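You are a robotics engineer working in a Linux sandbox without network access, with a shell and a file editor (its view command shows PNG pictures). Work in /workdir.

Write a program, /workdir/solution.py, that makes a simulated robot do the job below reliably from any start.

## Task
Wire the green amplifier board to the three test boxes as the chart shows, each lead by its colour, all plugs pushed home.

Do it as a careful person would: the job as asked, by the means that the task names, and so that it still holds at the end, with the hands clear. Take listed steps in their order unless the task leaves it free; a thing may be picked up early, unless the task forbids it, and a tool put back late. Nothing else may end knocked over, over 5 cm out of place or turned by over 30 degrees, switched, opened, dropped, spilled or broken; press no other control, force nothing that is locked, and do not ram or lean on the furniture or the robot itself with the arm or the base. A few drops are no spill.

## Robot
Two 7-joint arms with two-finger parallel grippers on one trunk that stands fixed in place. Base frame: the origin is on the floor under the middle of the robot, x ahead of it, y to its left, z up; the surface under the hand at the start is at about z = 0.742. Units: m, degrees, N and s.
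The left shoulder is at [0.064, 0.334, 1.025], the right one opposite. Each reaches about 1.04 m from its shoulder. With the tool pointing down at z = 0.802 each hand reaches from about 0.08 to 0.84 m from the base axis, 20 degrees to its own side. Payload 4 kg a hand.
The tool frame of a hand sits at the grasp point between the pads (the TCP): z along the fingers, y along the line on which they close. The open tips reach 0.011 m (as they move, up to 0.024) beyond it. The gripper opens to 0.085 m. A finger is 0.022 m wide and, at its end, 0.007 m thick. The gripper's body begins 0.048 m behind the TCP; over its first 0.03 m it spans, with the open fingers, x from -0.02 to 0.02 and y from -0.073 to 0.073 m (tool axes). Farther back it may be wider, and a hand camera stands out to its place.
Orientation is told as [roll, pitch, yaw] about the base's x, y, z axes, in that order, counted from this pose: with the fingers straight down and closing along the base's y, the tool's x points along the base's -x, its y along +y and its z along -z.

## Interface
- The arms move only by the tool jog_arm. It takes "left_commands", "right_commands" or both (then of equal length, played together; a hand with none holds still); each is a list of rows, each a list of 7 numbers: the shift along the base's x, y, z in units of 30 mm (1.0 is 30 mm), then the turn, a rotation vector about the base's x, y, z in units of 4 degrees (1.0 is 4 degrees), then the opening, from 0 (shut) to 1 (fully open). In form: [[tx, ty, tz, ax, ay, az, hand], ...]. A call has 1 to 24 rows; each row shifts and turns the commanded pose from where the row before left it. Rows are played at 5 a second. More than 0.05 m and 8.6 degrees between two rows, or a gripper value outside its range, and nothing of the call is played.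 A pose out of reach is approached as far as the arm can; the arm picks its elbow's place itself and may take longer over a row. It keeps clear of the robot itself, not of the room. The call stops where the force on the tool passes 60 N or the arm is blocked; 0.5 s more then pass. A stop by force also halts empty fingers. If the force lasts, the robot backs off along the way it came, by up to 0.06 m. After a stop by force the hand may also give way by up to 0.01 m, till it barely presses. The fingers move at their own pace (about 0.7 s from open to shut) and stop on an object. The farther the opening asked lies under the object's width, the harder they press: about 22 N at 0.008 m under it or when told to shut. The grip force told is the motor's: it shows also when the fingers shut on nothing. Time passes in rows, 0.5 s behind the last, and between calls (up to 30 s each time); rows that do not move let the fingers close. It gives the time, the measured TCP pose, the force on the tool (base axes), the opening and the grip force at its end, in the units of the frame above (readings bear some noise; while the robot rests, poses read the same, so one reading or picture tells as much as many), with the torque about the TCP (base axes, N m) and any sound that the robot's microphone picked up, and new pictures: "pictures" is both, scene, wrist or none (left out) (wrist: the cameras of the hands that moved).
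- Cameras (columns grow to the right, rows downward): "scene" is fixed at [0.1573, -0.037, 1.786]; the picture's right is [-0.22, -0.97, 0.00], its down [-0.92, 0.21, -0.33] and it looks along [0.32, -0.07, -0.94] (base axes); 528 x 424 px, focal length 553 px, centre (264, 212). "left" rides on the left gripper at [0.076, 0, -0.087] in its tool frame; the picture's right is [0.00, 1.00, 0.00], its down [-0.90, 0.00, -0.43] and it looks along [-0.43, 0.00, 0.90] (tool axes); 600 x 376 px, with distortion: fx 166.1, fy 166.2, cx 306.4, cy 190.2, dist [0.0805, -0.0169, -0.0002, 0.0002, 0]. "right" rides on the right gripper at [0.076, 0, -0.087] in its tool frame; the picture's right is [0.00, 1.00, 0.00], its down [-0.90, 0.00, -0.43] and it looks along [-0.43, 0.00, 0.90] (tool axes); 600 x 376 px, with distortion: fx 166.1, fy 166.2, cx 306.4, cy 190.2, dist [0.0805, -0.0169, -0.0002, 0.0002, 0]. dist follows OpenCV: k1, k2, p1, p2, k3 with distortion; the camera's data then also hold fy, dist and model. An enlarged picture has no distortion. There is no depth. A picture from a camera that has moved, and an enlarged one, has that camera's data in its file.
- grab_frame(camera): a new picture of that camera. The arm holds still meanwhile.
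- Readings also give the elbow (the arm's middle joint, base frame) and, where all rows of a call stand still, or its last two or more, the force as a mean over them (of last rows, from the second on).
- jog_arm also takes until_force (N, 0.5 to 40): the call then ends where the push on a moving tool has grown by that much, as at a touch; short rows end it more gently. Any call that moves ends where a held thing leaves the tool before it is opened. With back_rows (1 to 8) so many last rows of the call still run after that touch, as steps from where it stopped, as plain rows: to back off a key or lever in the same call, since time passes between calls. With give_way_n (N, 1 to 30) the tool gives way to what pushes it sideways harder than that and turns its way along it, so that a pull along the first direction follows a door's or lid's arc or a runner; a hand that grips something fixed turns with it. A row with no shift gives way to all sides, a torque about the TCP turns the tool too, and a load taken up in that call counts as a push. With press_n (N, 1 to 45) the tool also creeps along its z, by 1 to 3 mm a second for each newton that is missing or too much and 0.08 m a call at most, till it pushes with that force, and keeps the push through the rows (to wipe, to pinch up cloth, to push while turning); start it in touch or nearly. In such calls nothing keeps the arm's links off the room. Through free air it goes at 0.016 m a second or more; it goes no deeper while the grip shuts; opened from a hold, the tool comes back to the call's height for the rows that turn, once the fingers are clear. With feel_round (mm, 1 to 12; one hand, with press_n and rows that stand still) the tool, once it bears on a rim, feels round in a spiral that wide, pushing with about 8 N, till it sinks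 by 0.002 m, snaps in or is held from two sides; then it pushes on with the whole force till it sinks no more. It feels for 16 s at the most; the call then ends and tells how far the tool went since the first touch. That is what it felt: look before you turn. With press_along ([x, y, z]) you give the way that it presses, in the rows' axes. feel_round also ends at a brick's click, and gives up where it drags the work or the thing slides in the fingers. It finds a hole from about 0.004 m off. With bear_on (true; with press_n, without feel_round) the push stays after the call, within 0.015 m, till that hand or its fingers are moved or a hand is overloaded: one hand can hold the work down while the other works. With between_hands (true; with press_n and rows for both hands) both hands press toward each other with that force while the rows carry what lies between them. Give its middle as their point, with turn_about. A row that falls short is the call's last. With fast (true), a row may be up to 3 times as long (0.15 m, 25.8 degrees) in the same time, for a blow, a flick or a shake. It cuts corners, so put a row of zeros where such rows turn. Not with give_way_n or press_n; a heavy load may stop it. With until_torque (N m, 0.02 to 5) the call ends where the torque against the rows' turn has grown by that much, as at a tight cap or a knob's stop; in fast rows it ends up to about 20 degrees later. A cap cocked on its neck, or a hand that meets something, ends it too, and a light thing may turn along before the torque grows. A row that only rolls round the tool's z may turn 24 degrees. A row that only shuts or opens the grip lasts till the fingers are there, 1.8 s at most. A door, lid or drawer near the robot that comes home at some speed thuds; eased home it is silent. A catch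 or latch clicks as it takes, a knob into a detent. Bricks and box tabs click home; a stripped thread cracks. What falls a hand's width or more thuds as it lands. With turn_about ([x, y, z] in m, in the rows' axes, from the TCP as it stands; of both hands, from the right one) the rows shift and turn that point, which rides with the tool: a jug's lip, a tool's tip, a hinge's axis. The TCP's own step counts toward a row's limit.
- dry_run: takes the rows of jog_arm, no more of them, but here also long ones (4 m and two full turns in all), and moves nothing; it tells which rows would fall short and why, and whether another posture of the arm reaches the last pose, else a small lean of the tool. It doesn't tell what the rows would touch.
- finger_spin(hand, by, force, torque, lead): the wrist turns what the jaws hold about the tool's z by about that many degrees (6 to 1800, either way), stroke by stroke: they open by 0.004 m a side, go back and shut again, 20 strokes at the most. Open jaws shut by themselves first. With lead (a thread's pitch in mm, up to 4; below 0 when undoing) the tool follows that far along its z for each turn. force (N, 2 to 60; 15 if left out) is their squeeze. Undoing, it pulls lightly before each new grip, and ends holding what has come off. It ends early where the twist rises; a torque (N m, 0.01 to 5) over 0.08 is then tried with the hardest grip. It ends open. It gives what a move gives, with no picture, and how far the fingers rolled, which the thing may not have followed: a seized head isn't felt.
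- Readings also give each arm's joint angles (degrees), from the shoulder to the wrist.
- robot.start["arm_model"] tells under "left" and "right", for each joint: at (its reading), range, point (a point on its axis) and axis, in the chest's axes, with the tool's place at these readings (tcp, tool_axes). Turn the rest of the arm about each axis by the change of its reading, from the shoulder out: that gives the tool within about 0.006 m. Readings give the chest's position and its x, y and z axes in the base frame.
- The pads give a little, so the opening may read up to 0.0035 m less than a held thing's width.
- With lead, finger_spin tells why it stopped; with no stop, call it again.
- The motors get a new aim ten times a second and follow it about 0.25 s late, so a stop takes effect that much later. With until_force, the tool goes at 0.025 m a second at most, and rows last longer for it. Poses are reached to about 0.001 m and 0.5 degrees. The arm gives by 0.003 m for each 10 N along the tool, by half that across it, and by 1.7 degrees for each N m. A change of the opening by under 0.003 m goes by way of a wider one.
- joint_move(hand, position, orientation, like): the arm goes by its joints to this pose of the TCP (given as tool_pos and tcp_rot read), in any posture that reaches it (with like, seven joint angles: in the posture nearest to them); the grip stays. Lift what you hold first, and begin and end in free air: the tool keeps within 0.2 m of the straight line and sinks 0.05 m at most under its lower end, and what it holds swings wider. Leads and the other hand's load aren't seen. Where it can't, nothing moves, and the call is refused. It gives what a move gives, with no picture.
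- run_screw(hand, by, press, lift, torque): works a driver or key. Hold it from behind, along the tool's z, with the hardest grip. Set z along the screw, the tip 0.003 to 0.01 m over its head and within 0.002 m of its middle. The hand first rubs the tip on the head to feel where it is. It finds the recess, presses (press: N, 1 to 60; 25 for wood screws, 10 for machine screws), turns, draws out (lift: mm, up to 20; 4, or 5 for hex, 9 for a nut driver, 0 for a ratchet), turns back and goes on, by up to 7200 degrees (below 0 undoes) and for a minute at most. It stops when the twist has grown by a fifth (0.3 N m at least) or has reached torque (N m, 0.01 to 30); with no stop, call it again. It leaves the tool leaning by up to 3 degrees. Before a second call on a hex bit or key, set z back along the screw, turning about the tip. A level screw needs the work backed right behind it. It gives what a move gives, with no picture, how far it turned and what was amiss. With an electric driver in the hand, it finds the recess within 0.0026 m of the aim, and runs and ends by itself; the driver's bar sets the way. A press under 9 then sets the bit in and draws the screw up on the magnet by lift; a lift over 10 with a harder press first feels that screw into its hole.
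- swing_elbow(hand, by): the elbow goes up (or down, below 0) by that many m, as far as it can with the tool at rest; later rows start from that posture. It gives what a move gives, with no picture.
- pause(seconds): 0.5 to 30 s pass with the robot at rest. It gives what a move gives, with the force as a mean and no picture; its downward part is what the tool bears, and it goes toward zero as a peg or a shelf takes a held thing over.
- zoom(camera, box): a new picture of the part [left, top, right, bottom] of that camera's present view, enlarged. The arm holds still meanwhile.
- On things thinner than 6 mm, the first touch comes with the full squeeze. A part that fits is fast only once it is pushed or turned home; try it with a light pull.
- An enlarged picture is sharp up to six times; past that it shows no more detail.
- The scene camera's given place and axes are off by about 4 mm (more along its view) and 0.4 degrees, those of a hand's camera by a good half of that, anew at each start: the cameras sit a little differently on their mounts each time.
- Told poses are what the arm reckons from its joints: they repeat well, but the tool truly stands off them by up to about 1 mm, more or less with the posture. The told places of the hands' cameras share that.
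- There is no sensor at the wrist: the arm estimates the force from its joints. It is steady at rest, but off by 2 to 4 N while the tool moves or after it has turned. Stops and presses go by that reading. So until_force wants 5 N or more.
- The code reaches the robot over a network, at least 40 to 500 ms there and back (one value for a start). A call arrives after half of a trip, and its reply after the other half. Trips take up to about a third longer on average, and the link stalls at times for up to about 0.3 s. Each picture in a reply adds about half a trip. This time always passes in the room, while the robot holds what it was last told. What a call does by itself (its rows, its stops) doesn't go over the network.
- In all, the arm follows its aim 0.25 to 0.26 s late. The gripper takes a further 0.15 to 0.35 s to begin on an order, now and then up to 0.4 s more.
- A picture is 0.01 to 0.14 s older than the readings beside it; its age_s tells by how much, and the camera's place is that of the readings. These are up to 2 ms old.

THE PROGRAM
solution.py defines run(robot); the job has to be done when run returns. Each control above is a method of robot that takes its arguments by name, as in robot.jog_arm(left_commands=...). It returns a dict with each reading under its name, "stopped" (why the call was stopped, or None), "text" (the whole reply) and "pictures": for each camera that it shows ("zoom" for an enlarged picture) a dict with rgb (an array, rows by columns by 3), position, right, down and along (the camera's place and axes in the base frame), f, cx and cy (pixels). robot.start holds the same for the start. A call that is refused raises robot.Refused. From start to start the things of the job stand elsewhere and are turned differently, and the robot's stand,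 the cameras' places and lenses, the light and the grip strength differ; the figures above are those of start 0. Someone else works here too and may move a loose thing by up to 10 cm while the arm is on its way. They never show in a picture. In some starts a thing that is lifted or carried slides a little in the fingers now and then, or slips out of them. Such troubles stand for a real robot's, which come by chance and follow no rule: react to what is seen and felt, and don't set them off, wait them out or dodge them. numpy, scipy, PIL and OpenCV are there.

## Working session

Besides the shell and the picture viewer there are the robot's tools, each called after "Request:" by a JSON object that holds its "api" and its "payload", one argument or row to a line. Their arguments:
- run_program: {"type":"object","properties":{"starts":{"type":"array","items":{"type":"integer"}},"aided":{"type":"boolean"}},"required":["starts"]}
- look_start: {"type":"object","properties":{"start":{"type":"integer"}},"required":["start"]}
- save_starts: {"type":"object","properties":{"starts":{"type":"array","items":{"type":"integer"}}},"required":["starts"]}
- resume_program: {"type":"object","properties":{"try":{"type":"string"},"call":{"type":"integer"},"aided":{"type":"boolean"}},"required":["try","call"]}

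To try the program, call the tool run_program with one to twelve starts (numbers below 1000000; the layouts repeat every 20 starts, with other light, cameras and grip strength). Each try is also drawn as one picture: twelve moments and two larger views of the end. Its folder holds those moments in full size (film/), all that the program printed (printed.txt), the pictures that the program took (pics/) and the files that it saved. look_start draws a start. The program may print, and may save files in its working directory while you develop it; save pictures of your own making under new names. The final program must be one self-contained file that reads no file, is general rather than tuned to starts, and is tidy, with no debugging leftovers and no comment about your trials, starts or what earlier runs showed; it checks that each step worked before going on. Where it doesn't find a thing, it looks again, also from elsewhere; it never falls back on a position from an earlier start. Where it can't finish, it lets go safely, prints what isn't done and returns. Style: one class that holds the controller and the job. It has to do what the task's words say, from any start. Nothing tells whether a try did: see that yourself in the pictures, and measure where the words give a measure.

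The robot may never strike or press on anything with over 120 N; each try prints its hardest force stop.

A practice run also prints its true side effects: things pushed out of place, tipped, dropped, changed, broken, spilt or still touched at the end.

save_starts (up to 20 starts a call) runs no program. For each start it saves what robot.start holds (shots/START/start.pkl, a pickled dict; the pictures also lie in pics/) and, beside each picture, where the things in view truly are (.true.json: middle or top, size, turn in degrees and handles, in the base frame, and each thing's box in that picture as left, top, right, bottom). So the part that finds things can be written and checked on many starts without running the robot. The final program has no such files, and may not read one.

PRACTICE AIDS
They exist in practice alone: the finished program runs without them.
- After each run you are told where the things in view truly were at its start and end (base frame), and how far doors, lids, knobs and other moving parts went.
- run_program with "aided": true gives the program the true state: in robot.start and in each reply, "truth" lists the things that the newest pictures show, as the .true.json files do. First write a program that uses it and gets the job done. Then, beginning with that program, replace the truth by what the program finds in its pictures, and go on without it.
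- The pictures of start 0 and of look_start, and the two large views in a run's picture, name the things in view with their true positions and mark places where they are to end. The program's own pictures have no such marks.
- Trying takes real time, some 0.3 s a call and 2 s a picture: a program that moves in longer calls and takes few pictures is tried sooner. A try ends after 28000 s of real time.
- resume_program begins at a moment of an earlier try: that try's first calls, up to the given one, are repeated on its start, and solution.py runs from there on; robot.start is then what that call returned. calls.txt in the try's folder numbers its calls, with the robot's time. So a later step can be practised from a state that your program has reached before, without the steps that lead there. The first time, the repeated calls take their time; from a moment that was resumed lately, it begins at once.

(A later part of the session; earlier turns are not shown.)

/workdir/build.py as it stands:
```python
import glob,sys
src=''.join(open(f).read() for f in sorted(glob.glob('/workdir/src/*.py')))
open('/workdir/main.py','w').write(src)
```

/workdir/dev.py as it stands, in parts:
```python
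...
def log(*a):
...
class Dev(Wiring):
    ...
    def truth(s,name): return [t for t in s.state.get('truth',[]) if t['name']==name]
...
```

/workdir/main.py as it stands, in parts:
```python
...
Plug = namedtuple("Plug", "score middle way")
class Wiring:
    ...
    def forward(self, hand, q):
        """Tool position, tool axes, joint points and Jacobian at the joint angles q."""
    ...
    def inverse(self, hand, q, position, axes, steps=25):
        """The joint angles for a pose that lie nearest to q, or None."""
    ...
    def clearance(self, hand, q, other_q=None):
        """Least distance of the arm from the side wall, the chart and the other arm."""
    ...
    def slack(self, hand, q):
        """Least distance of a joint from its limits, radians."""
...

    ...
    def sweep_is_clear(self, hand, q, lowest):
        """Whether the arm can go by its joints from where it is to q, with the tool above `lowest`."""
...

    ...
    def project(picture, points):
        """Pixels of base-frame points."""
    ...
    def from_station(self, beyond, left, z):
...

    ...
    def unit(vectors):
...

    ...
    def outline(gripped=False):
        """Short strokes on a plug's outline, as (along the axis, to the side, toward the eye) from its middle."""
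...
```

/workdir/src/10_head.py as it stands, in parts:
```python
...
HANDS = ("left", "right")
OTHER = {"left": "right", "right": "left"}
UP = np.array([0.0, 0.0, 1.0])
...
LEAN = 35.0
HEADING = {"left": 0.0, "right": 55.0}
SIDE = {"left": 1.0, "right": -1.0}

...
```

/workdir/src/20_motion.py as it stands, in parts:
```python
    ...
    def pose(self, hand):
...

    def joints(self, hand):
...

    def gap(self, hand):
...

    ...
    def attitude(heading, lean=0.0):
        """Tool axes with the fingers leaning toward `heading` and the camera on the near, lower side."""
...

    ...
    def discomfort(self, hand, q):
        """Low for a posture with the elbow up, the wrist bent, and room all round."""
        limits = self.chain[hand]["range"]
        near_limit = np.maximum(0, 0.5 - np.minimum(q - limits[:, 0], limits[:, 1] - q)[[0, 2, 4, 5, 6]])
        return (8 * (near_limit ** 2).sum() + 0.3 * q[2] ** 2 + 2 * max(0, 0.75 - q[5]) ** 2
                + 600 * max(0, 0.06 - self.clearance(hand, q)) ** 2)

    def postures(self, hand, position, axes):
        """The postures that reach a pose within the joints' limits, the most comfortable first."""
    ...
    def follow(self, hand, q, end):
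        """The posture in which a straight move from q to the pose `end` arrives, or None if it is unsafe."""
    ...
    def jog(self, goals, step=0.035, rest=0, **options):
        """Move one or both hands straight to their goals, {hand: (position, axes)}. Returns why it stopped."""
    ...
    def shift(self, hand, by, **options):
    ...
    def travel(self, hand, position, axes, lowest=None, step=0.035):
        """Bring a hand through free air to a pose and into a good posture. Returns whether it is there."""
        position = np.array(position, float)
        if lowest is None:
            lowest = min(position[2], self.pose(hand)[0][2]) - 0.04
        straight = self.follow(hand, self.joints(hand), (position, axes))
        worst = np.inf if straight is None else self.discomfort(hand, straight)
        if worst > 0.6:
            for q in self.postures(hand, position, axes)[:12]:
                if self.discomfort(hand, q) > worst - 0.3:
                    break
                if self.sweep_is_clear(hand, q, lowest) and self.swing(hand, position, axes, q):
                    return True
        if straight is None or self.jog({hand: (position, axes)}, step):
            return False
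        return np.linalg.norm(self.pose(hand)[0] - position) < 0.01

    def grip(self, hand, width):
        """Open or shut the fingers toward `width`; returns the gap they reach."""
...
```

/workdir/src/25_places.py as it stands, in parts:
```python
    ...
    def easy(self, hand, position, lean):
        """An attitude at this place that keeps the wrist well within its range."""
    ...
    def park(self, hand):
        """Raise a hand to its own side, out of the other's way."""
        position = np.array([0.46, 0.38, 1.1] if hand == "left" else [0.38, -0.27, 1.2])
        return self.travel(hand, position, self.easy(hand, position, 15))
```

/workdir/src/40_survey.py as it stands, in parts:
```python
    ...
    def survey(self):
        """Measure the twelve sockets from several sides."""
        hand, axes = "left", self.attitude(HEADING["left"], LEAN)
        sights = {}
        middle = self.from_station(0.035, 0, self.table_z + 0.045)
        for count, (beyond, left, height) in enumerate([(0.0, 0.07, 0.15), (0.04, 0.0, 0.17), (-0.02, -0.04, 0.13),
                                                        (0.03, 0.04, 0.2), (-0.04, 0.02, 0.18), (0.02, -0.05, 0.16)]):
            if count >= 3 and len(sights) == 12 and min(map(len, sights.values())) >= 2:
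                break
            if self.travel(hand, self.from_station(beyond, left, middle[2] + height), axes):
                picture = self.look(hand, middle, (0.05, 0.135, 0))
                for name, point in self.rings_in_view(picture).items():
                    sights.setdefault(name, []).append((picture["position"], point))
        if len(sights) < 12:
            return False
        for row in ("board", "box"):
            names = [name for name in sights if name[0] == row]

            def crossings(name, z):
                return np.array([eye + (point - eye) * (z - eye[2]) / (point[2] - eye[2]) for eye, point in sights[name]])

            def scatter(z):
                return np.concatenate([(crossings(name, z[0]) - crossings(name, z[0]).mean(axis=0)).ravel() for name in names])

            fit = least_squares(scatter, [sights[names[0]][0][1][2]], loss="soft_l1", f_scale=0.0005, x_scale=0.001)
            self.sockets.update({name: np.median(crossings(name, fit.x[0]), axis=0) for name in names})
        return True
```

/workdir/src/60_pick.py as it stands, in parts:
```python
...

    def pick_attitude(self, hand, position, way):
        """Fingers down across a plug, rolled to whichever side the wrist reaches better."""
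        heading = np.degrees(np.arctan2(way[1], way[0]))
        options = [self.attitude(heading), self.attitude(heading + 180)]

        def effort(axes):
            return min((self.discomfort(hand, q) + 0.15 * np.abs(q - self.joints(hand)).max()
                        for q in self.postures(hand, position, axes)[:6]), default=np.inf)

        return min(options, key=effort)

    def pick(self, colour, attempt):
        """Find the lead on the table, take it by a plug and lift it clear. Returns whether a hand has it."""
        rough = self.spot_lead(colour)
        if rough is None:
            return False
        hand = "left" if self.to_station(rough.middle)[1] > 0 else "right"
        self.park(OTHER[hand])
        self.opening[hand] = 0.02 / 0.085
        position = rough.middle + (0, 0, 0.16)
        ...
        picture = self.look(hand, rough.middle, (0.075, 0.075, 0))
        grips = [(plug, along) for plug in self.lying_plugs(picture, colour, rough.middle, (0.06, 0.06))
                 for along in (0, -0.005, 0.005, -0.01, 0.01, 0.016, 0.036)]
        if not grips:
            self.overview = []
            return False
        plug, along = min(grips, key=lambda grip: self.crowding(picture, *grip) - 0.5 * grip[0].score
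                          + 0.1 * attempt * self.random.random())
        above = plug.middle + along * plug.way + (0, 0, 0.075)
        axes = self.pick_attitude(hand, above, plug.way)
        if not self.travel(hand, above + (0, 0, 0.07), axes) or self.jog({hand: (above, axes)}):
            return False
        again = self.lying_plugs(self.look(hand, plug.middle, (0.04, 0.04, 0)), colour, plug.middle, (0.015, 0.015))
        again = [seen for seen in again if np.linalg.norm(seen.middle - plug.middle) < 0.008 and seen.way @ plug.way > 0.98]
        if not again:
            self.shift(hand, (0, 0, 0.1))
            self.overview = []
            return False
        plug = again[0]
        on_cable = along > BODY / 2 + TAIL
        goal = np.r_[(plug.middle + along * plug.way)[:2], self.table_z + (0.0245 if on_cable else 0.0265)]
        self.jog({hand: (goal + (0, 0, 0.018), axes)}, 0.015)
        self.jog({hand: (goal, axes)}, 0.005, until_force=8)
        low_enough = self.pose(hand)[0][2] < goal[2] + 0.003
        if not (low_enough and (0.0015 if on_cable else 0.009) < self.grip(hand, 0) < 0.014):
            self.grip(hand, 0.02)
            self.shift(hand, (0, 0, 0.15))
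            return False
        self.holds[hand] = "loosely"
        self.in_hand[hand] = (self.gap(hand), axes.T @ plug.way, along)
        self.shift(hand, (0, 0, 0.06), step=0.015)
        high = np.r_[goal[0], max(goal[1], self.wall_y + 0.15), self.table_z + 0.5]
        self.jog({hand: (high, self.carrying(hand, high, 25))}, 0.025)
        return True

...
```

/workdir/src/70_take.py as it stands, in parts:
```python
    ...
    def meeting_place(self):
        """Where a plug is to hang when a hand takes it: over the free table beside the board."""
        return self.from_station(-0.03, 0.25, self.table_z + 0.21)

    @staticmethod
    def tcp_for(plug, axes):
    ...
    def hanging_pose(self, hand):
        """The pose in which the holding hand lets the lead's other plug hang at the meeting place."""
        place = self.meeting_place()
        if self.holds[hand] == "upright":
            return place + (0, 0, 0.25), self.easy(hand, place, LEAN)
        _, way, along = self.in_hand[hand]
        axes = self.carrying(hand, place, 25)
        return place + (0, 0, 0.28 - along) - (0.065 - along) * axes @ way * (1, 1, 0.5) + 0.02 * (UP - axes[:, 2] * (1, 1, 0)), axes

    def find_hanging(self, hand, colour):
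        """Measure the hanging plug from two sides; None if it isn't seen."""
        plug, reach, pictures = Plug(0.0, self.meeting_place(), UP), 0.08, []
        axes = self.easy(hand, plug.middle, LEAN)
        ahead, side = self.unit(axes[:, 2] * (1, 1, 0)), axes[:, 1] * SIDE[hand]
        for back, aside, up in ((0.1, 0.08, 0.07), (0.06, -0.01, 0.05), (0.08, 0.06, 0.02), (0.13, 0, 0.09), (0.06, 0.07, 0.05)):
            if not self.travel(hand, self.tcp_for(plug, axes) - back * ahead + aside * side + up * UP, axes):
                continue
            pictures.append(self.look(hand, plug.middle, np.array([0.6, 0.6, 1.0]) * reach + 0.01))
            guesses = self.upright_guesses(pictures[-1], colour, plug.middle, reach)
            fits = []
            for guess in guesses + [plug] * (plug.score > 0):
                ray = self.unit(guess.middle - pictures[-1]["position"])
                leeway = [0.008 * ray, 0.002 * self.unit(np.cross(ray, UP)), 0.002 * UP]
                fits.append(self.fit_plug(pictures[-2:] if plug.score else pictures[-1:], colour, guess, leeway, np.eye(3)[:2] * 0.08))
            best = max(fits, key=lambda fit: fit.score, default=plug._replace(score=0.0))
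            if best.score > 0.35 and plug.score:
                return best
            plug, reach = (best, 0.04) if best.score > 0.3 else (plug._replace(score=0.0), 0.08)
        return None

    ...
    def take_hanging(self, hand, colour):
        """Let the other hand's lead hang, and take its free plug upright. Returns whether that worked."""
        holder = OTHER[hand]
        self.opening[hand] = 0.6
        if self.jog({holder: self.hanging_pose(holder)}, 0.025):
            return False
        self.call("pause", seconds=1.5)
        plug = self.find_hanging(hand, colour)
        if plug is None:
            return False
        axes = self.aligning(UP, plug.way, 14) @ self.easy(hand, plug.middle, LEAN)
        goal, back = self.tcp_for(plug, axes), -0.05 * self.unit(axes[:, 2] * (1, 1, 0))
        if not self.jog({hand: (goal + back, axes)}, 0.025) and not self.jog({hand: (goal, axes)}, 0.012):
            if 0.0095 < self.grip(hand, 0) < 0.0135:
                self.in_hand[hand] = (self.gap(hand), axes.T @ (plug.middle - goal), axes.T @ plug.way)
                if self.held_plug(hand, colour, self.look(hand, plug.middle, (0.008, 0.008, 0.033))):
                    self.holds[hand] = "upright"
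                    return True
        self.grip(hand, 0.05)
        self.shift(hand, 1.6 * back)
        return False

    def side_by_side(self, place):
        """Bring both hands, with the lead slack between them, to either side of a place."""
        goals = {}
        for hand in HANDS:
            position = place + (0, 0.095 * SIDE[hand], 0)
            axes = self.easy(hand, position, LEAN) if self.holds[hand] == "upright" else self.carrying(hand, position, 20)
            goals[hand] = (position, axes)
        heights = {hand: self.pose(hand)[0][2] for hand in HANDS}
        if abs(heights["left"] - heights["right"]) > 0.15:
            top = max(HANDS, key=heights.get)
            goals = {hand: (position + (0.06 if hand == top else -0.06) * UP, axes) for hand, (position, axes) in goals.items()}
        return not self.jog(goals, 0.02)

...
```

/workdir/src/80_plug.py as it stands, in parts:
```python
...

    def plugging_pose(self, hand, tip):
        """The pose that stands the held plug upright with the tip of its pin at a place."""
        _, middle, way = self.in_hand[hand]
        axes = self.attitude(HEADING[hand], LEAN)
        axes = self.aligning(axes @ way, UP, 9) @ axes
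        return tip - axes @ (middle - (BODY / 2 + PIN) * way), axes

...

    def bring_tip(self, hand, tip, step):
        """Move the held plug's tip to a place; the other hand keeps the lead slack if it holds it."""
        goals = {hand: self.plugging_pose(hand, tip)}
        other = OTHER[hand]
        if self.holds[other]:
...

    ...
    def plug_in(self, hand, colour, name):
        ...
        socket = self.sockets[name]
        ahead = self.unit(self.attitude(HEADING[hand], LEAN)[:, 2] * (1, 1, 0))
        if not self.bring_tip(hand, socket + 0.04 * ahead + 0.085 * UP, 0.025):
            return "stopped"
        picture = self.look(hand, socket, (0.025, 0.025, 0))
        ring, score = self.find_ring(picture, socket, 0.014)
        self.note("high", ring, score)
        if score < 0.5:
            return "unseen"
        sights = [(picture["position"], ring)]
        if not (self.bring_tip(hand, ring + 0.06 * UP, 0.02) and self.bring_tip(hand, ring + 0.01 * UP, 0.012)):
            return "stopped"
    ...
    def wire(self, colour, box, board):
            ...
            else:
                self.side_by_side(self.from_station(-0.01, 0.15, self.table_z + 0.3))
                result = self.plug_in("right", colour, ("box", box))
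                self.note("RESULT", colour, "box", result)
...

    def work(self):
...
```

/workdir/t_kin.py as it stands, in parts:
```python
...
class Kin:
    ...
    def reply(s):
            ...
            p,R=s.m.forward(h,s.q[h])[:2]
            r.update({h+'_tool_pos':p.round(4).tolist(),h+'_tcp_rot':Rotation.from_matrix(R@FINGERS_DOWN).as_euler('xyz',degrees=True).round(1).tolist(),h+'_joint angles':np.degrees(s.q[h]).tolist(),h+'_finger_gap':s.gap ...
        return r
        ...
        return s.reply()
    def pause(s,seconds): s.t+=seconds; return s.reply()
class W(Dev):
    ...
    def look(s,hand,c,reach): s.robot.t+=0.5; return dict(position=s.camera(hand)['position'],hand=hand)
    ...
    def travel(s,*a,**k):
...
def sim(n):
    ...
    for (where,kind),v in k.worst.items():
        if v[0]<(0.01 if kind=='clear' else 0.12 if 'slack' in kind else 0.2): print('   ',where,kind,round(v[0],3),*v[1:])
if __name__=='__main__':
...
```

```bash
cd /workdir; python3 - <<'E'
import re
def sub(f,a,b,cnt=1):
    s=open(f).read(); assert a in s,(f,a); open(f,'w').write(s.replace(a,b))
def cut(f,a,b,new):
    s=open(f).read(); i=s.index(a); j=s.index(b,i) if b else len(s); open(f,'w').write(s[:i]+new+s[j:])
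f='src/20_motion.py'
sub(f,"if worst > 0.6:","if worst > 0.2:"); sub(f,"> worst - 0.3:","> worst - 0.12:")
f='src/25_places.py'
cut(f,"        position = np.array([0.46",None,'''        position = np.array([0.46, 0.38, 1.1] if hand == "left" else [0.44, self.wall_y + 0.16, 1.17])
        return self.travel(hand, position, self.easy(hand, position, 15))

''')
f='src/60_pick.py'
cut(f,"        high = np.r_[goal[0]",None,'''        self.shift(hand, (0, 0, 0.3), step=0.025)
        high = np.r_[max(goal[0], 0.45), max(goal[1], self.wall_y + 0.15), self.table_z + 0.5]
        self.travel(hand, high, self.carrying(hand, high))
        return True

    def carrying(self, hand, position):
        """The attitude at a place in which the lead leaves the fingers toward the front."""
        if self.holds[hand] == "upright":
            return self.easy(hand, position, 20)
        axes = self.easy(hand, position, 25)
        return axes if self.in_hand[hand][2][0] < 0 else axes * (-1, -1, 1)

''')
sub(f,"self.in_hand[hand] = (self.gap(hand), axes.T @ plug.way, along)","self.in_hand[hand] = (self.gap(hand), axes.T @ (plug.middle - goal), axes.T @ plug.way)")
f='src/70_take.py'
sub(f,"return self.from_station(-0.03, 0.25, self.table_z + 0.21)","return np.array([0.52, self.station[0][1] + 0.23, self.table_z + 0.21])")
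cut(f,"        place = self.meeting_place()\n        if self.holds","    def find_hanging",'''        place = self.meeting_place()
        axes = self.carrying(hand, place)
        _, middle, way = self.in_hand[hand]
        ahead = self.unit(axes @ way * (1, 1, 0))
        hang = 0.065 * ahead - 0.265 * UP if self.holds[hand] == "loosely" else 0.05 * ahead - 0.225 * UP
        return place - hang - axes @ middle, axes

''')
sub(f,"        if self.jog({holder: self.hanging_pose(holder)}, 0.025):","        if not self.travel(holder, *self.hanging_pose(holder), step=0.025):")
cut(f,"    def side_by_side",None,'''    def step_aside(self, hand):
        """With a plug in each hand: bring this hand to its own side of the other, the lead slack between them."""
        position = self.pose(OTHER[hand])[0] + (0, 0.175 * SIDE[hand], 0)
        position[2] = np.clip(self.pose(hand)[0][2], position[2] - 0.11, position[2] + 0.11)
        return not self.jog({hand: (position, self.carrying(hand, position))}, 0.02)

    def let_hang(self, hand):
        """Let go of this hand's plug so that it hangs from the other hand."""
        keeper = OTHER[hand]
        position, axes = self.hanging_pose(keeper)
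        aside = position + (0.02, 0.17 * SIDE[hand], -0.12)
        if self.step_aside(hand):
            self.jog({keeper: (position, axes), hand: (aside, self.carrying(hand, aside))}, 0.02)
        self.grip(hand, 0.05)
        self.holds[hand] = None
        clear = aside + (-0.02, 0.08 * SIDE[hand], 0.0)
        self.jog({hand: (clear, self.pose(hand)[1])})
        self.travel(hand, clear, self.easy(hand, clear, 25))

''')
f='src/80_plug.py'
sub(f,"        axes = self.attitude(HEADING[hand], LEAN)\n        axes = self.al","        axes = self.easy(hand, socket, LEAN)\n        axes = self.al")
sub(f,"def plugging_pose(self, hand, tip):","def plugging_pose(self, hand, socket, tip):")
cut(f,"    def bring_tip","    @staticmethod",'''    def bring_tip(self, hand, socket, offset, step):
        """Move the held plug's tip near a socket; the other hand keeps the lead slack if it holds it."""
        goals = {hand: self.plugging_pose(hand, socket, socket + offset)}
        other = OTHER[hand]
        if self.holds[other]:
            position = goals[hand][0] + (-0.03, 0.165 * SIDE[other], 0.085)
            goals[other] = (position, self.easy(other, position, LEAN))
        return not self.jog(goals, step)

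''')
sub(f,"self.attitude(HEADING[hand], LEAN)[:, 2]","self.easy(hand, socket, LEAN)[:, 2]")
sub(f,"hand, socket + 0.04 * ahead + 0.085 * UP, 0.025","hand, socket, 0.04 * ahead + 0.085 * UP, 0.025")
sub(f,"ring + 0.06 * UP, 0.02)","ring, 0.06 * UP, 0.02)"); sub(f,"ring + 0.01 * UP, 0.012","ring, 0.01 * UP, 0.012")
sub(f,"                self.side_by_side(self.from_station(-0.01, 0.15, self.table_z + 0.3))\n","                self.step_aside(max(HANDS, key=lambda hand: self.pose(hand)[0][2]))\n")
sub('src/40_survey.py','hand, axes = "left", self.attitude(HEADING["left"], LEAN)','hand, axes = "left", self.easy("left", self.station[0], LEAN)')
sub('src/10_head.py','HEADING = {"left": 0.0, "right": 55.0}\n','')
sub('t_kin.py',"0.12 if 'slack' in kind else 0.2","0.12 if 'slack' in kind else -1")
sub('t_kin.py',"        if v[0]<","        if where and v[0]<")
E
python3 build.py; export OMP_NUM_THREADS=1; (python3 t_kin.py 0 2 14 > v/a.txt 2>&1 &  python3 t_kin.py 1 3 5 > v/b.txt 2>&1; wait); cat v/a.txt v/b.txt
```

```text
== 0 [ 0.45 -0.17] t 666 joint moves 7 last white {'left': None, 'right': None} cpu 4
    pick slack right -0.025 yellow [-1, 29, 3, 146, -20, 5, -133]
== 2 [ 0.45 -0.07] t 659 joint moves 12 last white {'left': None, 'right': None} cpu 3
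    pick clear -0.016 yellow [81, -15, 52, 99, 11, 91, -189]
    pick slack right -0.238 yellow [81, -15, 52, 99, 11, 91, -189]
    take_hanging clear 0.001 blue [34, 16, 2, 111, 44, 37, 101]
    step_aside clear 0.005 blue [34, 16, 2, 111, 44, 37, 101]
    bring_tip/plug_in clear 0.005 green [-16, 39, -41, 117, -12, 7, -119]
    plug_in clear -0.012 green [-21, 37, -43, 119, -12, 8, -118]
== 14 [ 0.648 -0.072] t 672 joint moves 7 last white {'left': None, 'right': None} cpu 3
    pick slack left 0.083 black [9, 45, 26, 25, -20, 112, 5]
    take_hanging clear 0.001 blue [34, 16, 2, 111, 44, 37, 101]
    step_aside clear 0.005 blue [34, 16, 2, 111, 44, 37, 101]
travel failed green left [0.677 0.087 1.242] pick
== 1 [ 0.6  -0.12] t 668 joint moves 9 last white {'left': None, 'right': None} cpu 4
    take_hanging clear 0.006 blue [38, 18, 2, 108, 43, 37, 102]
== 3 [ 0.6  -0.17] t 681 joint moves 7 last white {'left': None, 'right': None} cpu 4
    pick clear 0.002 white [-33, 52, -27, 87, 28, 48, 147]
    pick slack left 0.1 blue [22, 49, 0, 20, 0, 111, 5]
== 5 [ 0.55 -0.07] t 685 joint moves 8 last white {'left': None, 'right': None} cpu 3
    take_hanging clear 0.0 blue [31, 16, -1, 111, 45, 37, 99]
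    step_aside clear 0.004 blue [31, 16, -1, 111, 45, 37, 99]
```

```bash
cd /workdir; cat > ed.py <<'E'
def sub(f,a,b):
    f='/workdir/'+f; s=open(f).read(); assert a in s,(f,a); open(f,'w').write(s.replace(a,b))
def cut(f,a,b,new):
    f='/workdir/'+f; s=open(f).read(); i=s.index(a); j=s.index(b,i) if b else len(s); open(f,'w').write(s[:i]+new+s[j:])
E
python3 - <<'E'
from ed import *
f='src/20_motion.py'
sub(f,"near_limit = np.maximum(0, 0.5 - np.minimum(q - limits[:, 0], limits[:, 1] - q)[[0, 2, 4, 5, 6]])","near_limit = np.maximum(0, (0.5, 0.3, 0.5, 0.3, 0.5, 0.5, 0.5) - np.minimum(q - limits[:, 0], limits[:, 1] - q))")
sub(f,'''        return (8 * (near_limit ** 2).sum() + 0.3 * q[2] ** 2 + 2 * max(0, 0.75 - q[5]) ** 2
''','''        return (8 * (near_limit ** 2).sum() + 0.3 * q[2] ** 2 + max(0, 0.6 - q[5]) ** 2
''')
f='src/60_pick.py'
cut(f,"    def pick_attitude","    def pick(",'''    def pick_attitude(self, hand, position, way):
        """Fingers down across a plug, rolled and tipped so that the arm can take it and lift it."""
        heading = np.degrees(np.arctan2(way[1], way[0]))

        def effort(axes):
            for q in self.postures(hand, position, axes)[:1]:
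                ends = [self.follow(hand, q, (position + rise * UP, axes)) for rise in (-0.055, 0.25)]
                if all(end is not None for end in ends):
                    return (sum(self.discomfort(hand, end) for end in ends) + 10 * (1 + axes[2, 2])
                            + 0.15 * np.abs(q - self.joints(hand)).max())
            return np.inf

        return min((self.attitude(heading + roll, lean) for roll in (0, 180) for lean in (0, -10, 10)), key=effort)

''')
sub(f,"high = np.r_[max(goal[0], 0.45),","high = np.r_[np.clip(goal[0], 0.45, 0.6),")
sub(f,"self.shift(hand, (0, 0, 0.3), step=0.025)","self.shift(hand, (0, 0, 0.26), step=0.025)")
sub(f,"        above = plug.middle + along * plug.way + (0, 0, 0.075)\n        axes = self.pick_attitude(hand, above, plug.way)\n",
"        above = plug.middle + along * plug.way + (0, 0, 0.075)\n        axes = self.pick_attitude(hand, above, plug.way)\n")
sub(f,"goal = np.r_[(plug.middle + along * plug.way)[:2], self.table_z + (0.0245 if on_cable else 0.0265)]",
"""goal = np.r_[(plug.middle + along * plug.way)[:2], self.table_z + (0.0245 if on_cable else 0.0265)]
        goal += -0.02 * axes[:, 2] * (1, 1, 0) + 0.008 * abs(axes[2, 0]) * UP""")
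f='src/80_plug.py'
sub(f,'''            return "stopped"
        picture = self.look(hand, socket, (0.025''','''            return "stopped"
        for each in HANDS:
            if self.holds[each] and self.discomfort(each, self.joints(each)) > 0.3:
                self.travel(each, *self.pose(each))
        picture = self.look(hand, socket, (0.025''')
E
python3 build.py; export OMP_NUM_THREADS=1; (python3 t_kin.py 0 2 14 8 9 17 > v/a.txt 2>&1 &  python3 t_kin.py 1 3 5 7 12 18 > v/b.txt 2>&1; wait); cat v/a.txt v/b.txt
```

```text
== 0 [ 0.45 -0.17] t 664 joint moves 8 last white {'left': None, 'right': None} cpu 5
    bring_tip/plug_in clear 0.005 white [-45, 37, -45, 127, -38, 2, -91]
    plug_in clear -0.014 white [-45, 41, -47, 128, -37, -2, -90]
== 2 [ 0.45 -0.07] t 678 joint moves 9 last white {'left': None, 'right': None} cpu 5
    pick clear 0.006 white [-29, 22, -26, 127, 27, 26, -35]
    take_hanging clear 0.001 blue [37, 16, 6, 111, 42, 36, 102]
    step_aside clear 0.005 blue [37, 16, 6, 111, 42, 36, 102]
    bring_tip/plug_in clear -0.019 blue [-23, 37, -40, 121, -36, 6, -94]
    plug_in clear -0.044 white [-28, 40, -40, 124, -84, 3, -44]
== 14 [ 0.648 -0.072] t 687 joint moves 6 last white {'left': None, 'right': None} cpu 4
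    pick clear 0.01 white [3, 41, 13, 75, -9, 66, -64]
    take_hanging clear 0.001 blue [30, 16, -3, 110, 46, 38, 99]
    step_aside clear 0.005 blue [30, 16, -3, 110, 46, 38, 99]
== 8 [ 0.45 -0.17] t 673 joint moves 7 last white {'left': None, 'right': None} cpu 4
    pick clear 0.007 white [-27, 19, -6, 116, 0, 40, -55]
    plug_in clear 0.003 blue [-40, 41, -46, 127, -50, -2, -77]
== 9 [ 0.548 -0.068] t 708 joint moves 11 last white {'left': None, 'right': None} cpu 5
    take_hanging clear 0.0 blue [23, 16, -11, 110, 49, 40, 96]
    step_aside clear 0.004 blue [23, 16, -11, 110, 49, 40, 96]
== 17 [ 0.596 -0.072] t 688 joint moves 8 last white {'left': None, 'right': None} cpu 4
    take_hanging clear 0.001 blue [34, 16, 2, 111, 44, 37, 101]
    step_aside clear 0.005 blue [34, 16, 2, 111, 44, 37, 101]
== 1 [ 0.6  -0.12] t 684 joint moves 8 last white {'left': None, 'right': None} cpu 4
    take_hanging clear 0.006 blue [38, 18, 2, 108, 43, 37, 102]
== 3 [ 0.6  -0.17] t 688 joint moves 7 last white {'left': None, 'right': None} cpu 3
== 5 [ 0.55 -0.07] t 683 joint moves 8 last white {'left': None, 'right': None} cpu 4
    take_hanging clear 0.0 blue [31, 16, -1, 111, 45, 37, 99]
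    step_aside clear 0.004 blue [31, 16, -1, 111, 45, 37, 99]
== 7 [ 0.55 -0.17] t 670 joint moves 8 last white {'left': None, 'right': None} cpu 4
== 12 [ 0.546 -0.17 ] t 662 joint moves 8 last white {'left': None, 'right': None} cpu 4
    take_hanging clear 0.01 blue [21, 22, -26, 104, 55, 45, 94]
== 18 [ 0.656 -0.066] t 693 joint moves 8 last white {'left': None, 'right': None} cpu 4
    pick clear 0.006 white [6, 38, 18, 82, -14, 54, -32]
    take_hanging clear -0.0 blue [38, 16, 8, 111, 41, 36, 103]
    step_aside clear 0.004 blue [38, 16, 8, 111, 41, 36, 103]
```

```bash
cd /workdir; cat > t_a.py <<'E'
from t_kin import *
class W2(W):
    def travel(s,hand,p,R,*a,**k):
        if sys._getframe(1).f_code.co_name=='plug_in' or 0:
            print(s.colour,hand,'now',np.degrees(s.joints(hand)).round(),round(s.discomfort(hand,s.joints(hand)),2))
            for q in s.postures(hand,p,R)[:3]: print('     ',np.degrees(q).round(),round(s.discomfort(hand,q),2),round(s.clearance(hand,q),3),s.sweep_is_clear(hand,q,p[2]-0.04))
        return super().travel(hand,p,R,*a,**k)
    def bring_tip(s,hand,*a):
        r=super().bring_tip(hand,*a)
        if hand=='right' and s.colour in('blue','white'): print(s.colour,np.degrees(s.joints(hand)).round(),round(s.clearance(hand,s.joints(hand)),3),s.forward(hand,s.joints(hand))[2][3])
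        return r
import t_kin; t_kin.W=W2; sim(2)
E
python3 t_a.py | tail -32
```

```text
blue [ -11.   26.  -28.  112.  -33.   21. -108.] 0.045 [ 0.2394 -0.3704  1.4033]
blue [-21.  28. -35. 118. -36.  16. -99.] 0.01 [ 0.2409 -0.4051  1.3973]
blue [-23.  37. -40. 121. -36.   6. -94.] -0.019 [ 0.2888 -0.4337  1.3625]
white [ -3.  23. -11. 115. -51.  26. -92.] 0.071 [ 0.22   -0.3444  1.4137]
white [-12.  24. -17. 121. -59.  23. -78.] 0.044 [ 0.2214 -0.3708  1.4113]
white [-20.  33. -28. 124. -73.  12. -59.] 0.001 [ 0.2697 -0.4138  1.3799]
== 2 [ 0.45 -0.07] t 678 joint moves 9 last white {'left': None, 'right': None} cpu 3
    pick clear 0.006 white [-29, 22, -26, 127, 27, 26, -35]
    take_hanging clear 0.001 blue [37, 16, 6, 111, 42, 36, 102]
    step_aside clear 0.005 blue [37, 16, 6, 111, 42, 36, 102]
    bring_tip/bring_tip clear -0.019 blue [-23, 37, -40, 121, -36, 6, -94]
    plug_in clear -0.044 white [-28, 40, -40, 124, -84, 3, -44]
```

```bash
cd /workdir; python3 - <<'E'
from ed import *
f='src/80_plug.py'
cut(f,"        for each in HANDS:\n            if self.holds[each] and","        picture = self.look(hand, socket, (0.025","")
sub(f,'''        return not self.jog(goals, step)
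''','''        if self.jog(goals, step):
            return False
        if self.state[hand + "_elbow"][1] < self.wall_y + 0.12:
            self.call("swing_elbow", hand=hand, by=0.1)
        return True
''')
sub('t_kin.py',"    def pause(s","""    def swing_elbow(s,hand,by):
        q=s.q[hand]; P=s.m.forward(hand,q)[:2]
        for _ in range(150):
            n=np.linalg.svd(s.m.forward(hand,q)[3])[2][-1]; z=s.m.forward(hand,q)[2][3][2]
            c=[s.m.inverse(hand,q+sg*0.04*n,*P) for sg in(1,-1)]; c=[x for x in c if x is not None and s.m.slack(hand,x)>0.05]
            b=max(c,key=lambda x:s.m.forward(hand,x)[2][3][2])
            if s.m.forward(hand,b)[2][3][2]<=z+2e-5: break
            q=b
        s.q[hand]=q; s.t+=2; return s.reply()
    def pause(s""")
sub('t_kin.py',"h+'_contact_force':[0,0,0]","h+'_contact_force':[0,0,0],h+'_elbow':s.m.forward(h,s.q[h])[2][3]")
E
python3 build.py; export OMP_NUM_THREADS=1; (python3 t_kin.py 0 2  > v/a.txt 2>&1 &  python3 t_kin.py 8 5 > v/b.txt 2>&1; wait); cat v/a.txt v/b.txt
cat >> dev.py <<'E'
def up(p,k=1):
    return p
def draw(w,p,pl,im=None,c=(0,255,255),gripped=False):
    if im is None: im=np.ascontiguousarray(p['rgb'][...,::-1])
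    side=w.unit(np.cross(pl.way,p['position']-pl.middle)); F=np.stack([pl.way,side,np.cross(side,pl.way)])
    for a,b in w.project(p,pl.middle+w.outline(gripped)@F): cv2.line(im,tuple((a*16).astype(int)),tuple((b*16).astype(int)),c,1,cv2.LINE_AA,4)
    return im
def fmt(x):
    if isinstance(x,Plug): return f'Plug({x.score:.2f},{np.round(x.middle,4)},{np.round(x.way,3)})'
    if isinstance(x,float): return f'{x:.4f}'
    if isinstance(x,(list,tuple)): return '['+' '.join(fmt(y) for y in x)+']'
    return str(x)
class Run(Dev):
    colour=''
    def note(s,*a): log('NOTE',f'[{s.ncall}]',*[fmt(x) for x in a])
    def call(s,control,**a):
        r=super().call(control,**a)
        if r.get('heard'): log('   HEARD',r['heard'])
        return r
    def look(s,hand,c,reach):
        s.tag=s.colour[:3]+'_'+sys._getframe(1).f_code.co_name; p=super().look(hand,c,reach)
        T=[t for t in s.truth(s.colour+' plug')]
        if T: log('      truth',[(t['centre'],t.get('tilt'),t.get('yaw')) for t in T])
        return p
    def wire(s,colour,*a):
        s.colour=colour; r=super().wire(colour,*a); print(colour,r,s.state['clock']); return r
    def dump(s):
        pickle.dump({k:v for k,v in s.__dict__.items() if k not in('robot','state')},open(f'state{s.ncall:04d}.pk','wb'))
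def traced(name):
    def f(s,*a,**k):
        if name in('pick','take_hanging','let_hang','plug_in','wire_step'): log('>>',name,fmt([x for x in a if not isinstance(x,dict)]),f'[{s.ncall}]'); s.dump()
        t0=time.process_time(); r=getattr(Dev,name)(s,*a,**k); log('<<',name,fmt(r),f'cpu {time.process_time()-t0:.1f}'); return r
    setattr(Run,name,f)
for n in('pick','take_hanging','let_hang','plug_in','lying_plugs','held_plug','find_hanging','spot_lead','upright_guesses'): traced(n)
E
cat > solution.py <<'E'
import sys; sys.path.insert(0,'/workdir')
from dev import *
def run(robot):
    Run(robot).work()
E
```

```text
== 0 [ 0.45 -0.17] t 665 joint moves 7 last white {'left': None, 'right': None} cpu 6
== 2 [ 0.45 -0.07] t 680 joint moves 7 last white {'left': None, 'right': None} cpu 6
    take_hanging clear 0.001 blue [37, 16, 6, 111, 42, 36, 102]
    step_aside clear 0.004 blue [37, 16, 6, 111, 42, 36, 102]
== 8 [ 0.45 -0.17] t 671 joint moves 7 last white {'left': None, 'right': None} cpu 5
== 5 [ 0.55 -0.07] t 686 joint moves 8 last white {'left': None, 'right': None} cpu 5
    take_hanging clear 0.0 blue [31, 16, -1, 111, 45, 37, 99]
    step_aside clear 0.004 blue [31, 16, -1, 111, 45, 37, 99]
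```

Request:
{"api": "run_program", "payload": {
  "starts": [1,2,5,13],
  "aided": true
}}

```text
start 1: the program crashed; ended at 100 s after 38 calls; force stops 0; side effects: rig red lead b is still touched; picture: runs/011_start1/film.png
truly, at the start (base frame, m): red test lead middle [0.557, -0.318, 0.744]; red plug middle [0.461, -0.301, 0.747], turned 91.0 degrees; red plug middle [0.462, -0.337, 0.747], turned 91.0 degrees; black test lead middle [0.625, 0.192, 0.744]; black plug middle [0.544, 0.245, 0.747], turned 67.0 degrees; black plug middle [0.531, 0.212, 0.747], turned 67.0 degrees; yellow test lead middle [0.576, -0.403, 0.744]; yellow plug middle [0.482, -0.383, 0.747], turned 90.0 degrees; yellow plug middle [0.481, -0.419, 0.747], turned 89.0 degrees; green test lead middle [0.772, 0.1, 0.744]; green plug middle [0.677, 0.087, 0.747], turned 108.0 degrees; green plug middle [0.688, 0.053, 0.747], turned 108.0 degrees; blue test lead middle [0.538, 0.152, 0.744]; blue plug middle [0.442, 0.151, 0.747], turned 101.0 degrees; blue plug middle [0.449, 0.115, 0.747], turned 101.0 degrees; white test lead middle [0.653, -0.446, 0.744]
truly, at the end (base frame, m): red test lead middle [0.525, 0.093, 1.107]; red plug middle [0.517, 0.097, 0.943], turned -7.0 degrees; red plug middle [0.504, 0.039, 1.213], turned 168.0 degrees; black test lead middle [0.625, 0.192, 0.744]; black plug middle [0.544, 0.245, 0.747], turned 67.0 degrees; black plug middle [0.531, 0.212, 0.747], turned 67.0 degrees; yellow test lead middle [0.576, -0.403, 0.744]; yellow plug middle [0.482, -0.383, 0.747], turned 90.0 degrees; yellow plug middle [0.481, -0.419, 0.747], turned 89.0 degrees; green test lead middle [0.772, 0.1, 0.744]; green plug middle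 [0.677, 0.087, 0.747], turned 108.0 degrees; green plug middle [0.688, 0.053, 0.747], turned 108.0 degrees; blue test lead middle [0.538, 0.152, 0.744]; blue plug middle [0.442, 0.151, 0.747], turned 101.0 degrees; blue plug middle [0.449, 0.115, 0.747], turned 101.0 degrees; white test lead middle [0.653, -0.446, 0.744]
Traceback (most recent call last):
  File "solution.py", line 4, in run
    Run(robot).work()
    ~~~~~~~~~~~~~~~^^
  File "/workdir/main.py", line 917, in work
    if not self.wire(colour, box, board):
           ~~~~~~~~~^^^^^^^^^^^^^^^^^^^^
  File "/workdir/dev.py", line 63, in wire
    s.colour=colour; r=super().wire(colour,*a); print(colour,r,s.state['clock']); return r
                       ~~~~~~~~~~~~^^^^^^^^^^^
  File "/workdir/main.py", line 895, in wire
    self.take_hanging(OTHER[holding[0]], colour)
    ~~~~~~~~~~~~~~~~~^^^^^^^^^^^^^^^^^^^^^^^^^^^
  File "/workdir/dev.py", line 69, in f
    t0=time.process_time(); r=getattr(Dev,name)(s,*a,**k); log('<<',name,fmt(r),f'cpu {time.process_time()-t0:.1f}'); return r
                              ~~~~~~~~~~~~~~~~~^^^^^^^^^^
  File "/workdir/main.py", line 759, in take_hanging
    plug = self.find_hanging(hand, colour)
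  File "/workdir/dev.py", line 69, in f
    t0=time.process_time(); r=getattr(Dev,name)(s,*a,**k); log('<<',name,fmt(r),f'cpu {time.process_time()-t0:.1f}'); return r
                              ~~~~~~~~~~~~~~~~~^^^^^^^^^^
  File "/workdir/main.py", line 727, in find_hanging
    for guess in guesses + [plug] * (plug.score > 0):
                           ~~~~~~~^~~~~~~~~~~~~~~~~~
TypeError: can't multiply sequence by non-int of type 'numpy.bool'

start 2: the program crashed; ended at 131 s after 57 calls; force stops 0; side effects: rig red lead b is still touched; picture: runs/011_start2/film.png
truly, at the start (base frame, m): red test lead middle [0.539, -0.259, 0.744]; red plug middle [0.445, -0.238, 0.747], turned 88.0 degrees; red plug middle [0.444, -0.274, 0.747], turned 88.0 degrees; black test lead middle [0.525, 0.322, 0.744]; black plug middle [0.435, 0.288, 0.747], turned 121.0 degrees; black plug middle [0.453, 0.258, 0.747], turned 121.0 degrees; yellow test lead middle [0.391, -0.265, 0.744]; yellow plug middle [0.307, -0.232, 0.747], turned 112.0 degrees; yellow plug middle [0.32, -0.265, 0.747], turned 112.0 degrees; green test lead middle [0.579, 0.144, 0.744]; green plug middle [0.482, 0.144, 0.747], turned 100.0 degrees; green plug middle [0.489, 0.109, 0.747], turned 100.0 degrees; blue test lead middle [0.448, 0.15, 0.744]; blue plug middle [0.367, 0.154, 0.747], turned 74.0 degrees; blue plug middle [0.356, 0.119, 0.747], turned 74.0 degrees; white test lead middle [0.56, -0.442, 0.744]
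truly, at the end (base frame, m): red test lead middle [0.525, 0.153, 1.113]; red plug middle [0.516, 0.155, 0.948], turned 7.0 degrees; red plug middle [0.508, 0.096, 1.218], turned 168.0 degrees; black test lead middle [0.525, 0.322, 0.744]; black plug middle [0.435, 0.288, 0.747], turned 121.0 degrees; black plug middle [0.453, 0.258, 0.747], turned 121.0 degrees; yellow test lead middle [0.391, -0.265, 0.744]; yellow plug middle [0.307, -0.232, 0.747], turned 112.0 degrees; yellow plug middle [0.32, -0.265, 0.748], turned 112.0 degrees; green test lead middle [0.579, 0.144, 0.744]; green plug middle [0.482, 0.144, 0.747], turned 100.0 degrees; green plug middle [0.489, 0.109, 0.747], turned 100.0 degrees; blue test lead middle [0.448, 0.15, 0.744]; blue plug middle [0.367, 0.154, 0.747], turned 74.0 degrees; blue plug middle [0.356, 0.119, 0.747], turned 74.0 degrees; white test lead middle [0.56, -0.442, 0.744]
Traceback (most recent call last):
  File "solution.py", line 4, in run
    Run(robot).work()
    ~~~~~~~~~~~~~~~^^
  File "/workdir/main.py", line 917, in work
    if not self.wire(colour, box, board):
           ~~~~~~~~~^^^^^^^^^^^^^^^^^^^^
  File "/workdir/dev.py", line 63, in wire
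    s.colour=colour; r=super().wire(colour,*a); print(colour,r,s.state['clock']); return r
                       ~~~~~~~~~~~~^^^^^^^^^^^
  File "/workdir/main.py", line 895, in wire
    self.take_hanging(OTHER[holding[0]], colour)
    ~~~~~~~~~~~~~~~~~^^^^^^^^^^^^^^^^^^^^^^^^^^^
  File "/workdir/dev.py", line 69, in f
    t0=time.process_time(); r=getattr(Dev,name)(s,*a,**k); log('<<',name,fmt(r),f'cpu {time.process_time()-t0:.1f}'); return r
                              ~~~~~~~~~~~~~~~~~^^^^^^^^^^
  File "/workdir/main.py", line 759, in take_hanging
    plug = self.find_hanging(hand, colour)
  File "/workdir/dev.py", line 69, in f
    t0=time.process_time(); r=getattr(Dev,name)(s,*a,**k); log('<<',name,fmt(r),f'cpu {time.process_time()-t0:.1f}'); return r
                              ~~~~~~~~~~~~~~~~~^^^^^^^^^^
  File "/workdir/main.py", line 727, in find_hanging
    for guess in guesses + [plug] * (plug.score > 0):
                           ~~~~~~~^~~~~~~~~~~~~~~~~~
TypeError: can't multiply sequence by non-int of type 'numpy.bool'

start 5: the program crashed; ended at 85 s after 38 calls; force stops 0; side effects: rig red lead a is still touched; picture: runs/011_start5/film.png
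truly, at the start (base frame, m): red test lead middle [0.465, -0.31, 0.749]; red plug middle [0.402, -0.235, 0.747], turned -142.0 degrees; red plug middle [0.39, -0.26, 0.747], turned -121.0 degrees; black test lead middle [0.52, 0.203, 0.744]; black plug middle [0.424, 0.216, 0.747], turned 93.0 degrees; black plug middle [0.426, 0.18, 0.747], turned 93.0 degrees; yellow test lead middle [0.492, -0.391, 0.747]; yellow plug middle [0.408, -0.34, 0.748], turned -128.0 degrees; yellow plug middle [0.411, -0.364, 0.749], turned -96.0 degrees; green test lead middle [0.496, 0.025, 0.744]; green plug middle [0.416, 0.078, 0.748], turned 68.0 degrees; green plug middle [0.402, 0.044, 0.748], turned 68.0 degrees; blue test lead middle [0.706, 0.198, 0.744]; blue plug middle [0.61, 0.192, 0.747], turned 104.0 degrees; blue plug middle [0.619, 0.157, 0.747], turned 104.0 degrees; white test lead middle [0.687, -0.431, 0.744]
truly, at the end (base frame, m): red test lead middle [0.525, 0.152, 1.115]; red plug middle [0.509, 0.093, 1.215], turned -23.0 degrees; red plug middle [0.517, 0.15, 0.95], turned -152.0 degrees; black test lead middle [0.52, 0.203, 0.744]; black plug middle [0.424, 0.216, 0.747], turned 93.0 degrees; black plug middle [0.426, 0.18, 0.747], turned 93.0 degrees; yellow test lead middle [0.492, -0.391, 0.747]; yellow plug middle [0.408, -0.34, 0.748], turned -128.0 degrees; yellow plug middle [0.411, -0.364, 0.749], turned -96.0 degrees; green test lead middle [0.496, 0.025, 0.744]; green plug middle [0.416, 0.078, 0.748], turned 68.0 degrees; green plug middle [0.402, 0.044, 0.748], turned 68.0 degrees; blue test lead middle [0.706, 0.198, 0.744]; blue plug middle [0.61, 0.192, 0.747], turned 104.0 degrees; blue plug middle [0.619, 0.157, 0.747], turned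 104.0 degrees; white test lead middle [0.687, -0.431, 0.744]
Traceback (most recent call last):
  File "solution.py", line 4, in run
    Run(robot).work()
    ~~~~~~~~~~~~~~~^^
  File "/workdir/main.py", line 917, in work
    if not self.wire(colour, box, board):
           ~~~~~~~~~^^^^^^^^^^^^^^^^^^^^
  File "/workdir/dev.py", line 63, in wire
    s.colour=colour; r=super().wire(colour,*a); print(colour,r,s.state['clock']); return r
                       ~~~~~~~~~~~~^^^^^^^^^^^
  File "/workdir/main.py", line 895, in wire
    self.take_hanging(OTHER[holding[0]], colour)
    ~~~~~~~~~~~~~~~~~^^^^^^^^^^^^^^^^^^^^^^^^^^^
  File "/workdir/dev.py", line 69, in f
    t0=time.process_time(); r=getattr(Dev,name)(s,*a,**k); log('<<',name,fmt(r),f'cpu {time.process_time()-t0:.1f}'); return r
                              ~~~~~~~~~~~~~~~~~^^^^^^^^^^
  File "/workdir/main.py", line 759, in take_hanging
    plug = self.find_hanging(hand, colour)
  File "/workdir/dev.py", line 69, in f
    t0=time.process_time(); r=getattr(Dev,name)(s,*a,**k); log('<<',name,fmt(r),f'cpu {time.process_time()-t0:.1f}'); return r
                              ~~~~~~~~~~~~~~~~~^^^^^^^^^^
  File "/workdir/main.py", line 727, in find_hanging
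    for guess in guesses + [plug] * (plug.score > 0):
                           ~~~~~~~^~~~~~~~~~~~~~~~~~
TypeError: can't multiply sequence by non-int of type 'numpy.bool'

start 13: the program crashed; ended at 93 s after 38 calls; force stops 0; side effects: rig red lead b is still touched; picture: runs/011_start13/film.png
truly, at the start (base frame, m): red test lead middle [0.497, -0.221, 0.744]; red plug middle [0.402, -0.197, 0.747], turned 93.0 degrees; red plug middle [0.404, -0.233, 0.747], turned 93.0 degrees; black test lead middle [0.707, 0.22, 0.744]; black plug middle [0.619, 0.26, 0.747], turned 76.0 degrees; black plug middle [0.611, 0.225, 0.747], turned 76.0 degrees; yellow test lead middle [0.516, -0.373, 0.75]; yellow plug middle [0.428, -0.337, 0.747], turned 79.0 degrees; yellow plug middle [0.421, -0.372, 0.747], turned 79.0 degrees; green test lead middle [0.487, 0.088, 0.744]; green plug middle [0.392, 0.102, 0.747], turned 92.0 degrees; green plug middle [0.393, 0.066, 0.747], turned 92.0 degrees; blue test lead middle [0.563, 0.151, 0.744]; blue plug middle [0.494, 0.218, 0.747], turned 56.0 degrees; blue plug middle [0.474, 0.188, 0.747], turned 56.0 degrees; white test lead middle [0.621, -0.356, 0.744]
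truly, at the end (base frame, m): red test lead middle [0.529, 0.138, 1.111]; red plug middle [0.521, 0.14, 0.947], turned -3.0 degrees; red plug middle [0.508, 0.085, 1.216], turned 167.0 degrees; black test lead middle [0.707, 0.22, 0.744]; black plug middle [0.619, 0.26, 0.747], turned 76.0 degrees; black plug middle [0.611, 0.225, 0.747], turned 76.0 degrees; yellow test lead middle [0.516, -0.373, 0.75]; yellow plug middle [0.428, -0.337, 0.747], turned 79.0 degrees; yellow plug middle [0.421, -0.372, 0.747], turned 79.0 degrees; green test lead middle [0.487, 0.088, 0.744]; green plug middle [0.392, 0.102, 0.747], turned 92.0 degrees; green plug middle [0.393, 0.066, 0.747], turned 92.0 degrees; blue test lead middle [0.563, 0.151, 0.744]; blue plug middle [0.494, 0.218, 0.747], turned 56.0 degrees; blue plug middle [0.474, 0.188, 0.747], turned 56.0 degrees; white test lead middle [0.621, -0.356, 0.744]
Traceback (most recent call last):
  File "solution.py", line 4, in run
    Run(robot).work()
    ~~~~~~~~~~~~~~~^^
  File "/workdir/main.py", line 917, in work
    if not self.wire(colour, box, board):
           ~~~~~~~~~^^^^^^^^^^^^^^^^^^^^
  File "/workdir/dev.py", line 63, in wire
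    s.colour=colour; r=super().wire(colour,*a); print(colour,r,s.state['clock']); return r
                       ~~~~~~~~~~~~^^^^^^^^^^^
  File "/workdir/main.py", line 895, in wire
    self.take_hanging(OTHER[holding[0]], colour)
    ~~~~~~~~~~~~~~~~~^^^^^^^^^^^^^^^^^^^^^^^^^^^
  File "/workdir/dev.py", line 69, in f
    t0=time.process_time(); r=getattr(Dev,name)(s,*a,**k); log('<<',name,fmt(r),f'cpu {time.process_time()-t0:.1f}'); return r
                              ~~~~~~~~~~~~~~~~~^^^^^^^^^^
  File "/workdir/main.py", line 759, in take_hanging
    plug = self.find_hanging(hand, colour)
  File "/workdir/dev.py", line 69, in f
    t0=time.process_time(); r=getattr(Dev,name)(s,*a,**k); log('<<',name,fmt(r),f'cpu {time.process_time()-t0:.1f}'); return r
                              ~~~~~~~~~~~~~~~~~^^^^^^^^^^
  File "/workdir/main.py", line 727, in find_hanging
    for guess in guesses + [plug] * (plug.score > 0):
                           ~~~~~~~^~~~~~~~~~~~~~~~~~
TypeError: can't multiply sequence by non-int of type 'numpy.bool'
```

```bash
cd /workdir; for d in runs/011_*; do echo == $d; grep -E "NOTE|HEARD|STOP|REFUSED|<< (pick|take|find|held|plug_in)" $d/log.txt | cut -c1-220 | head -40; done
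```

```text
== runs/011_start1
NOTE [10] step red {'left': None, 'right': None}
<< pick True cpu 20.6
NOTE [32] step red {'left': None, 'right': 'loosely'}
== runs/011_start13
NOTE [10] step red {'left': None, 'right': None}
<< pick True cpu 21.1
NOTE [32] step red {'left': None, 'right': 'loosely'}
== runs/011_start2
NOTE [12] step red {'left': None, 'right': None}
<< pick False cpu 21.9
NOTE [29] step red {'left': None, 'right': None}
<< pick True cpu 16.5
NOTE [51] step red {'left': None, 'right': 'loosely'}
== runs/011_start5
NOTE [10] step red {'left': None, 'right': None}
<< pick True cpu 18.8
NOTE [32] step red {'left': None, 'right': 'loosely'}
```

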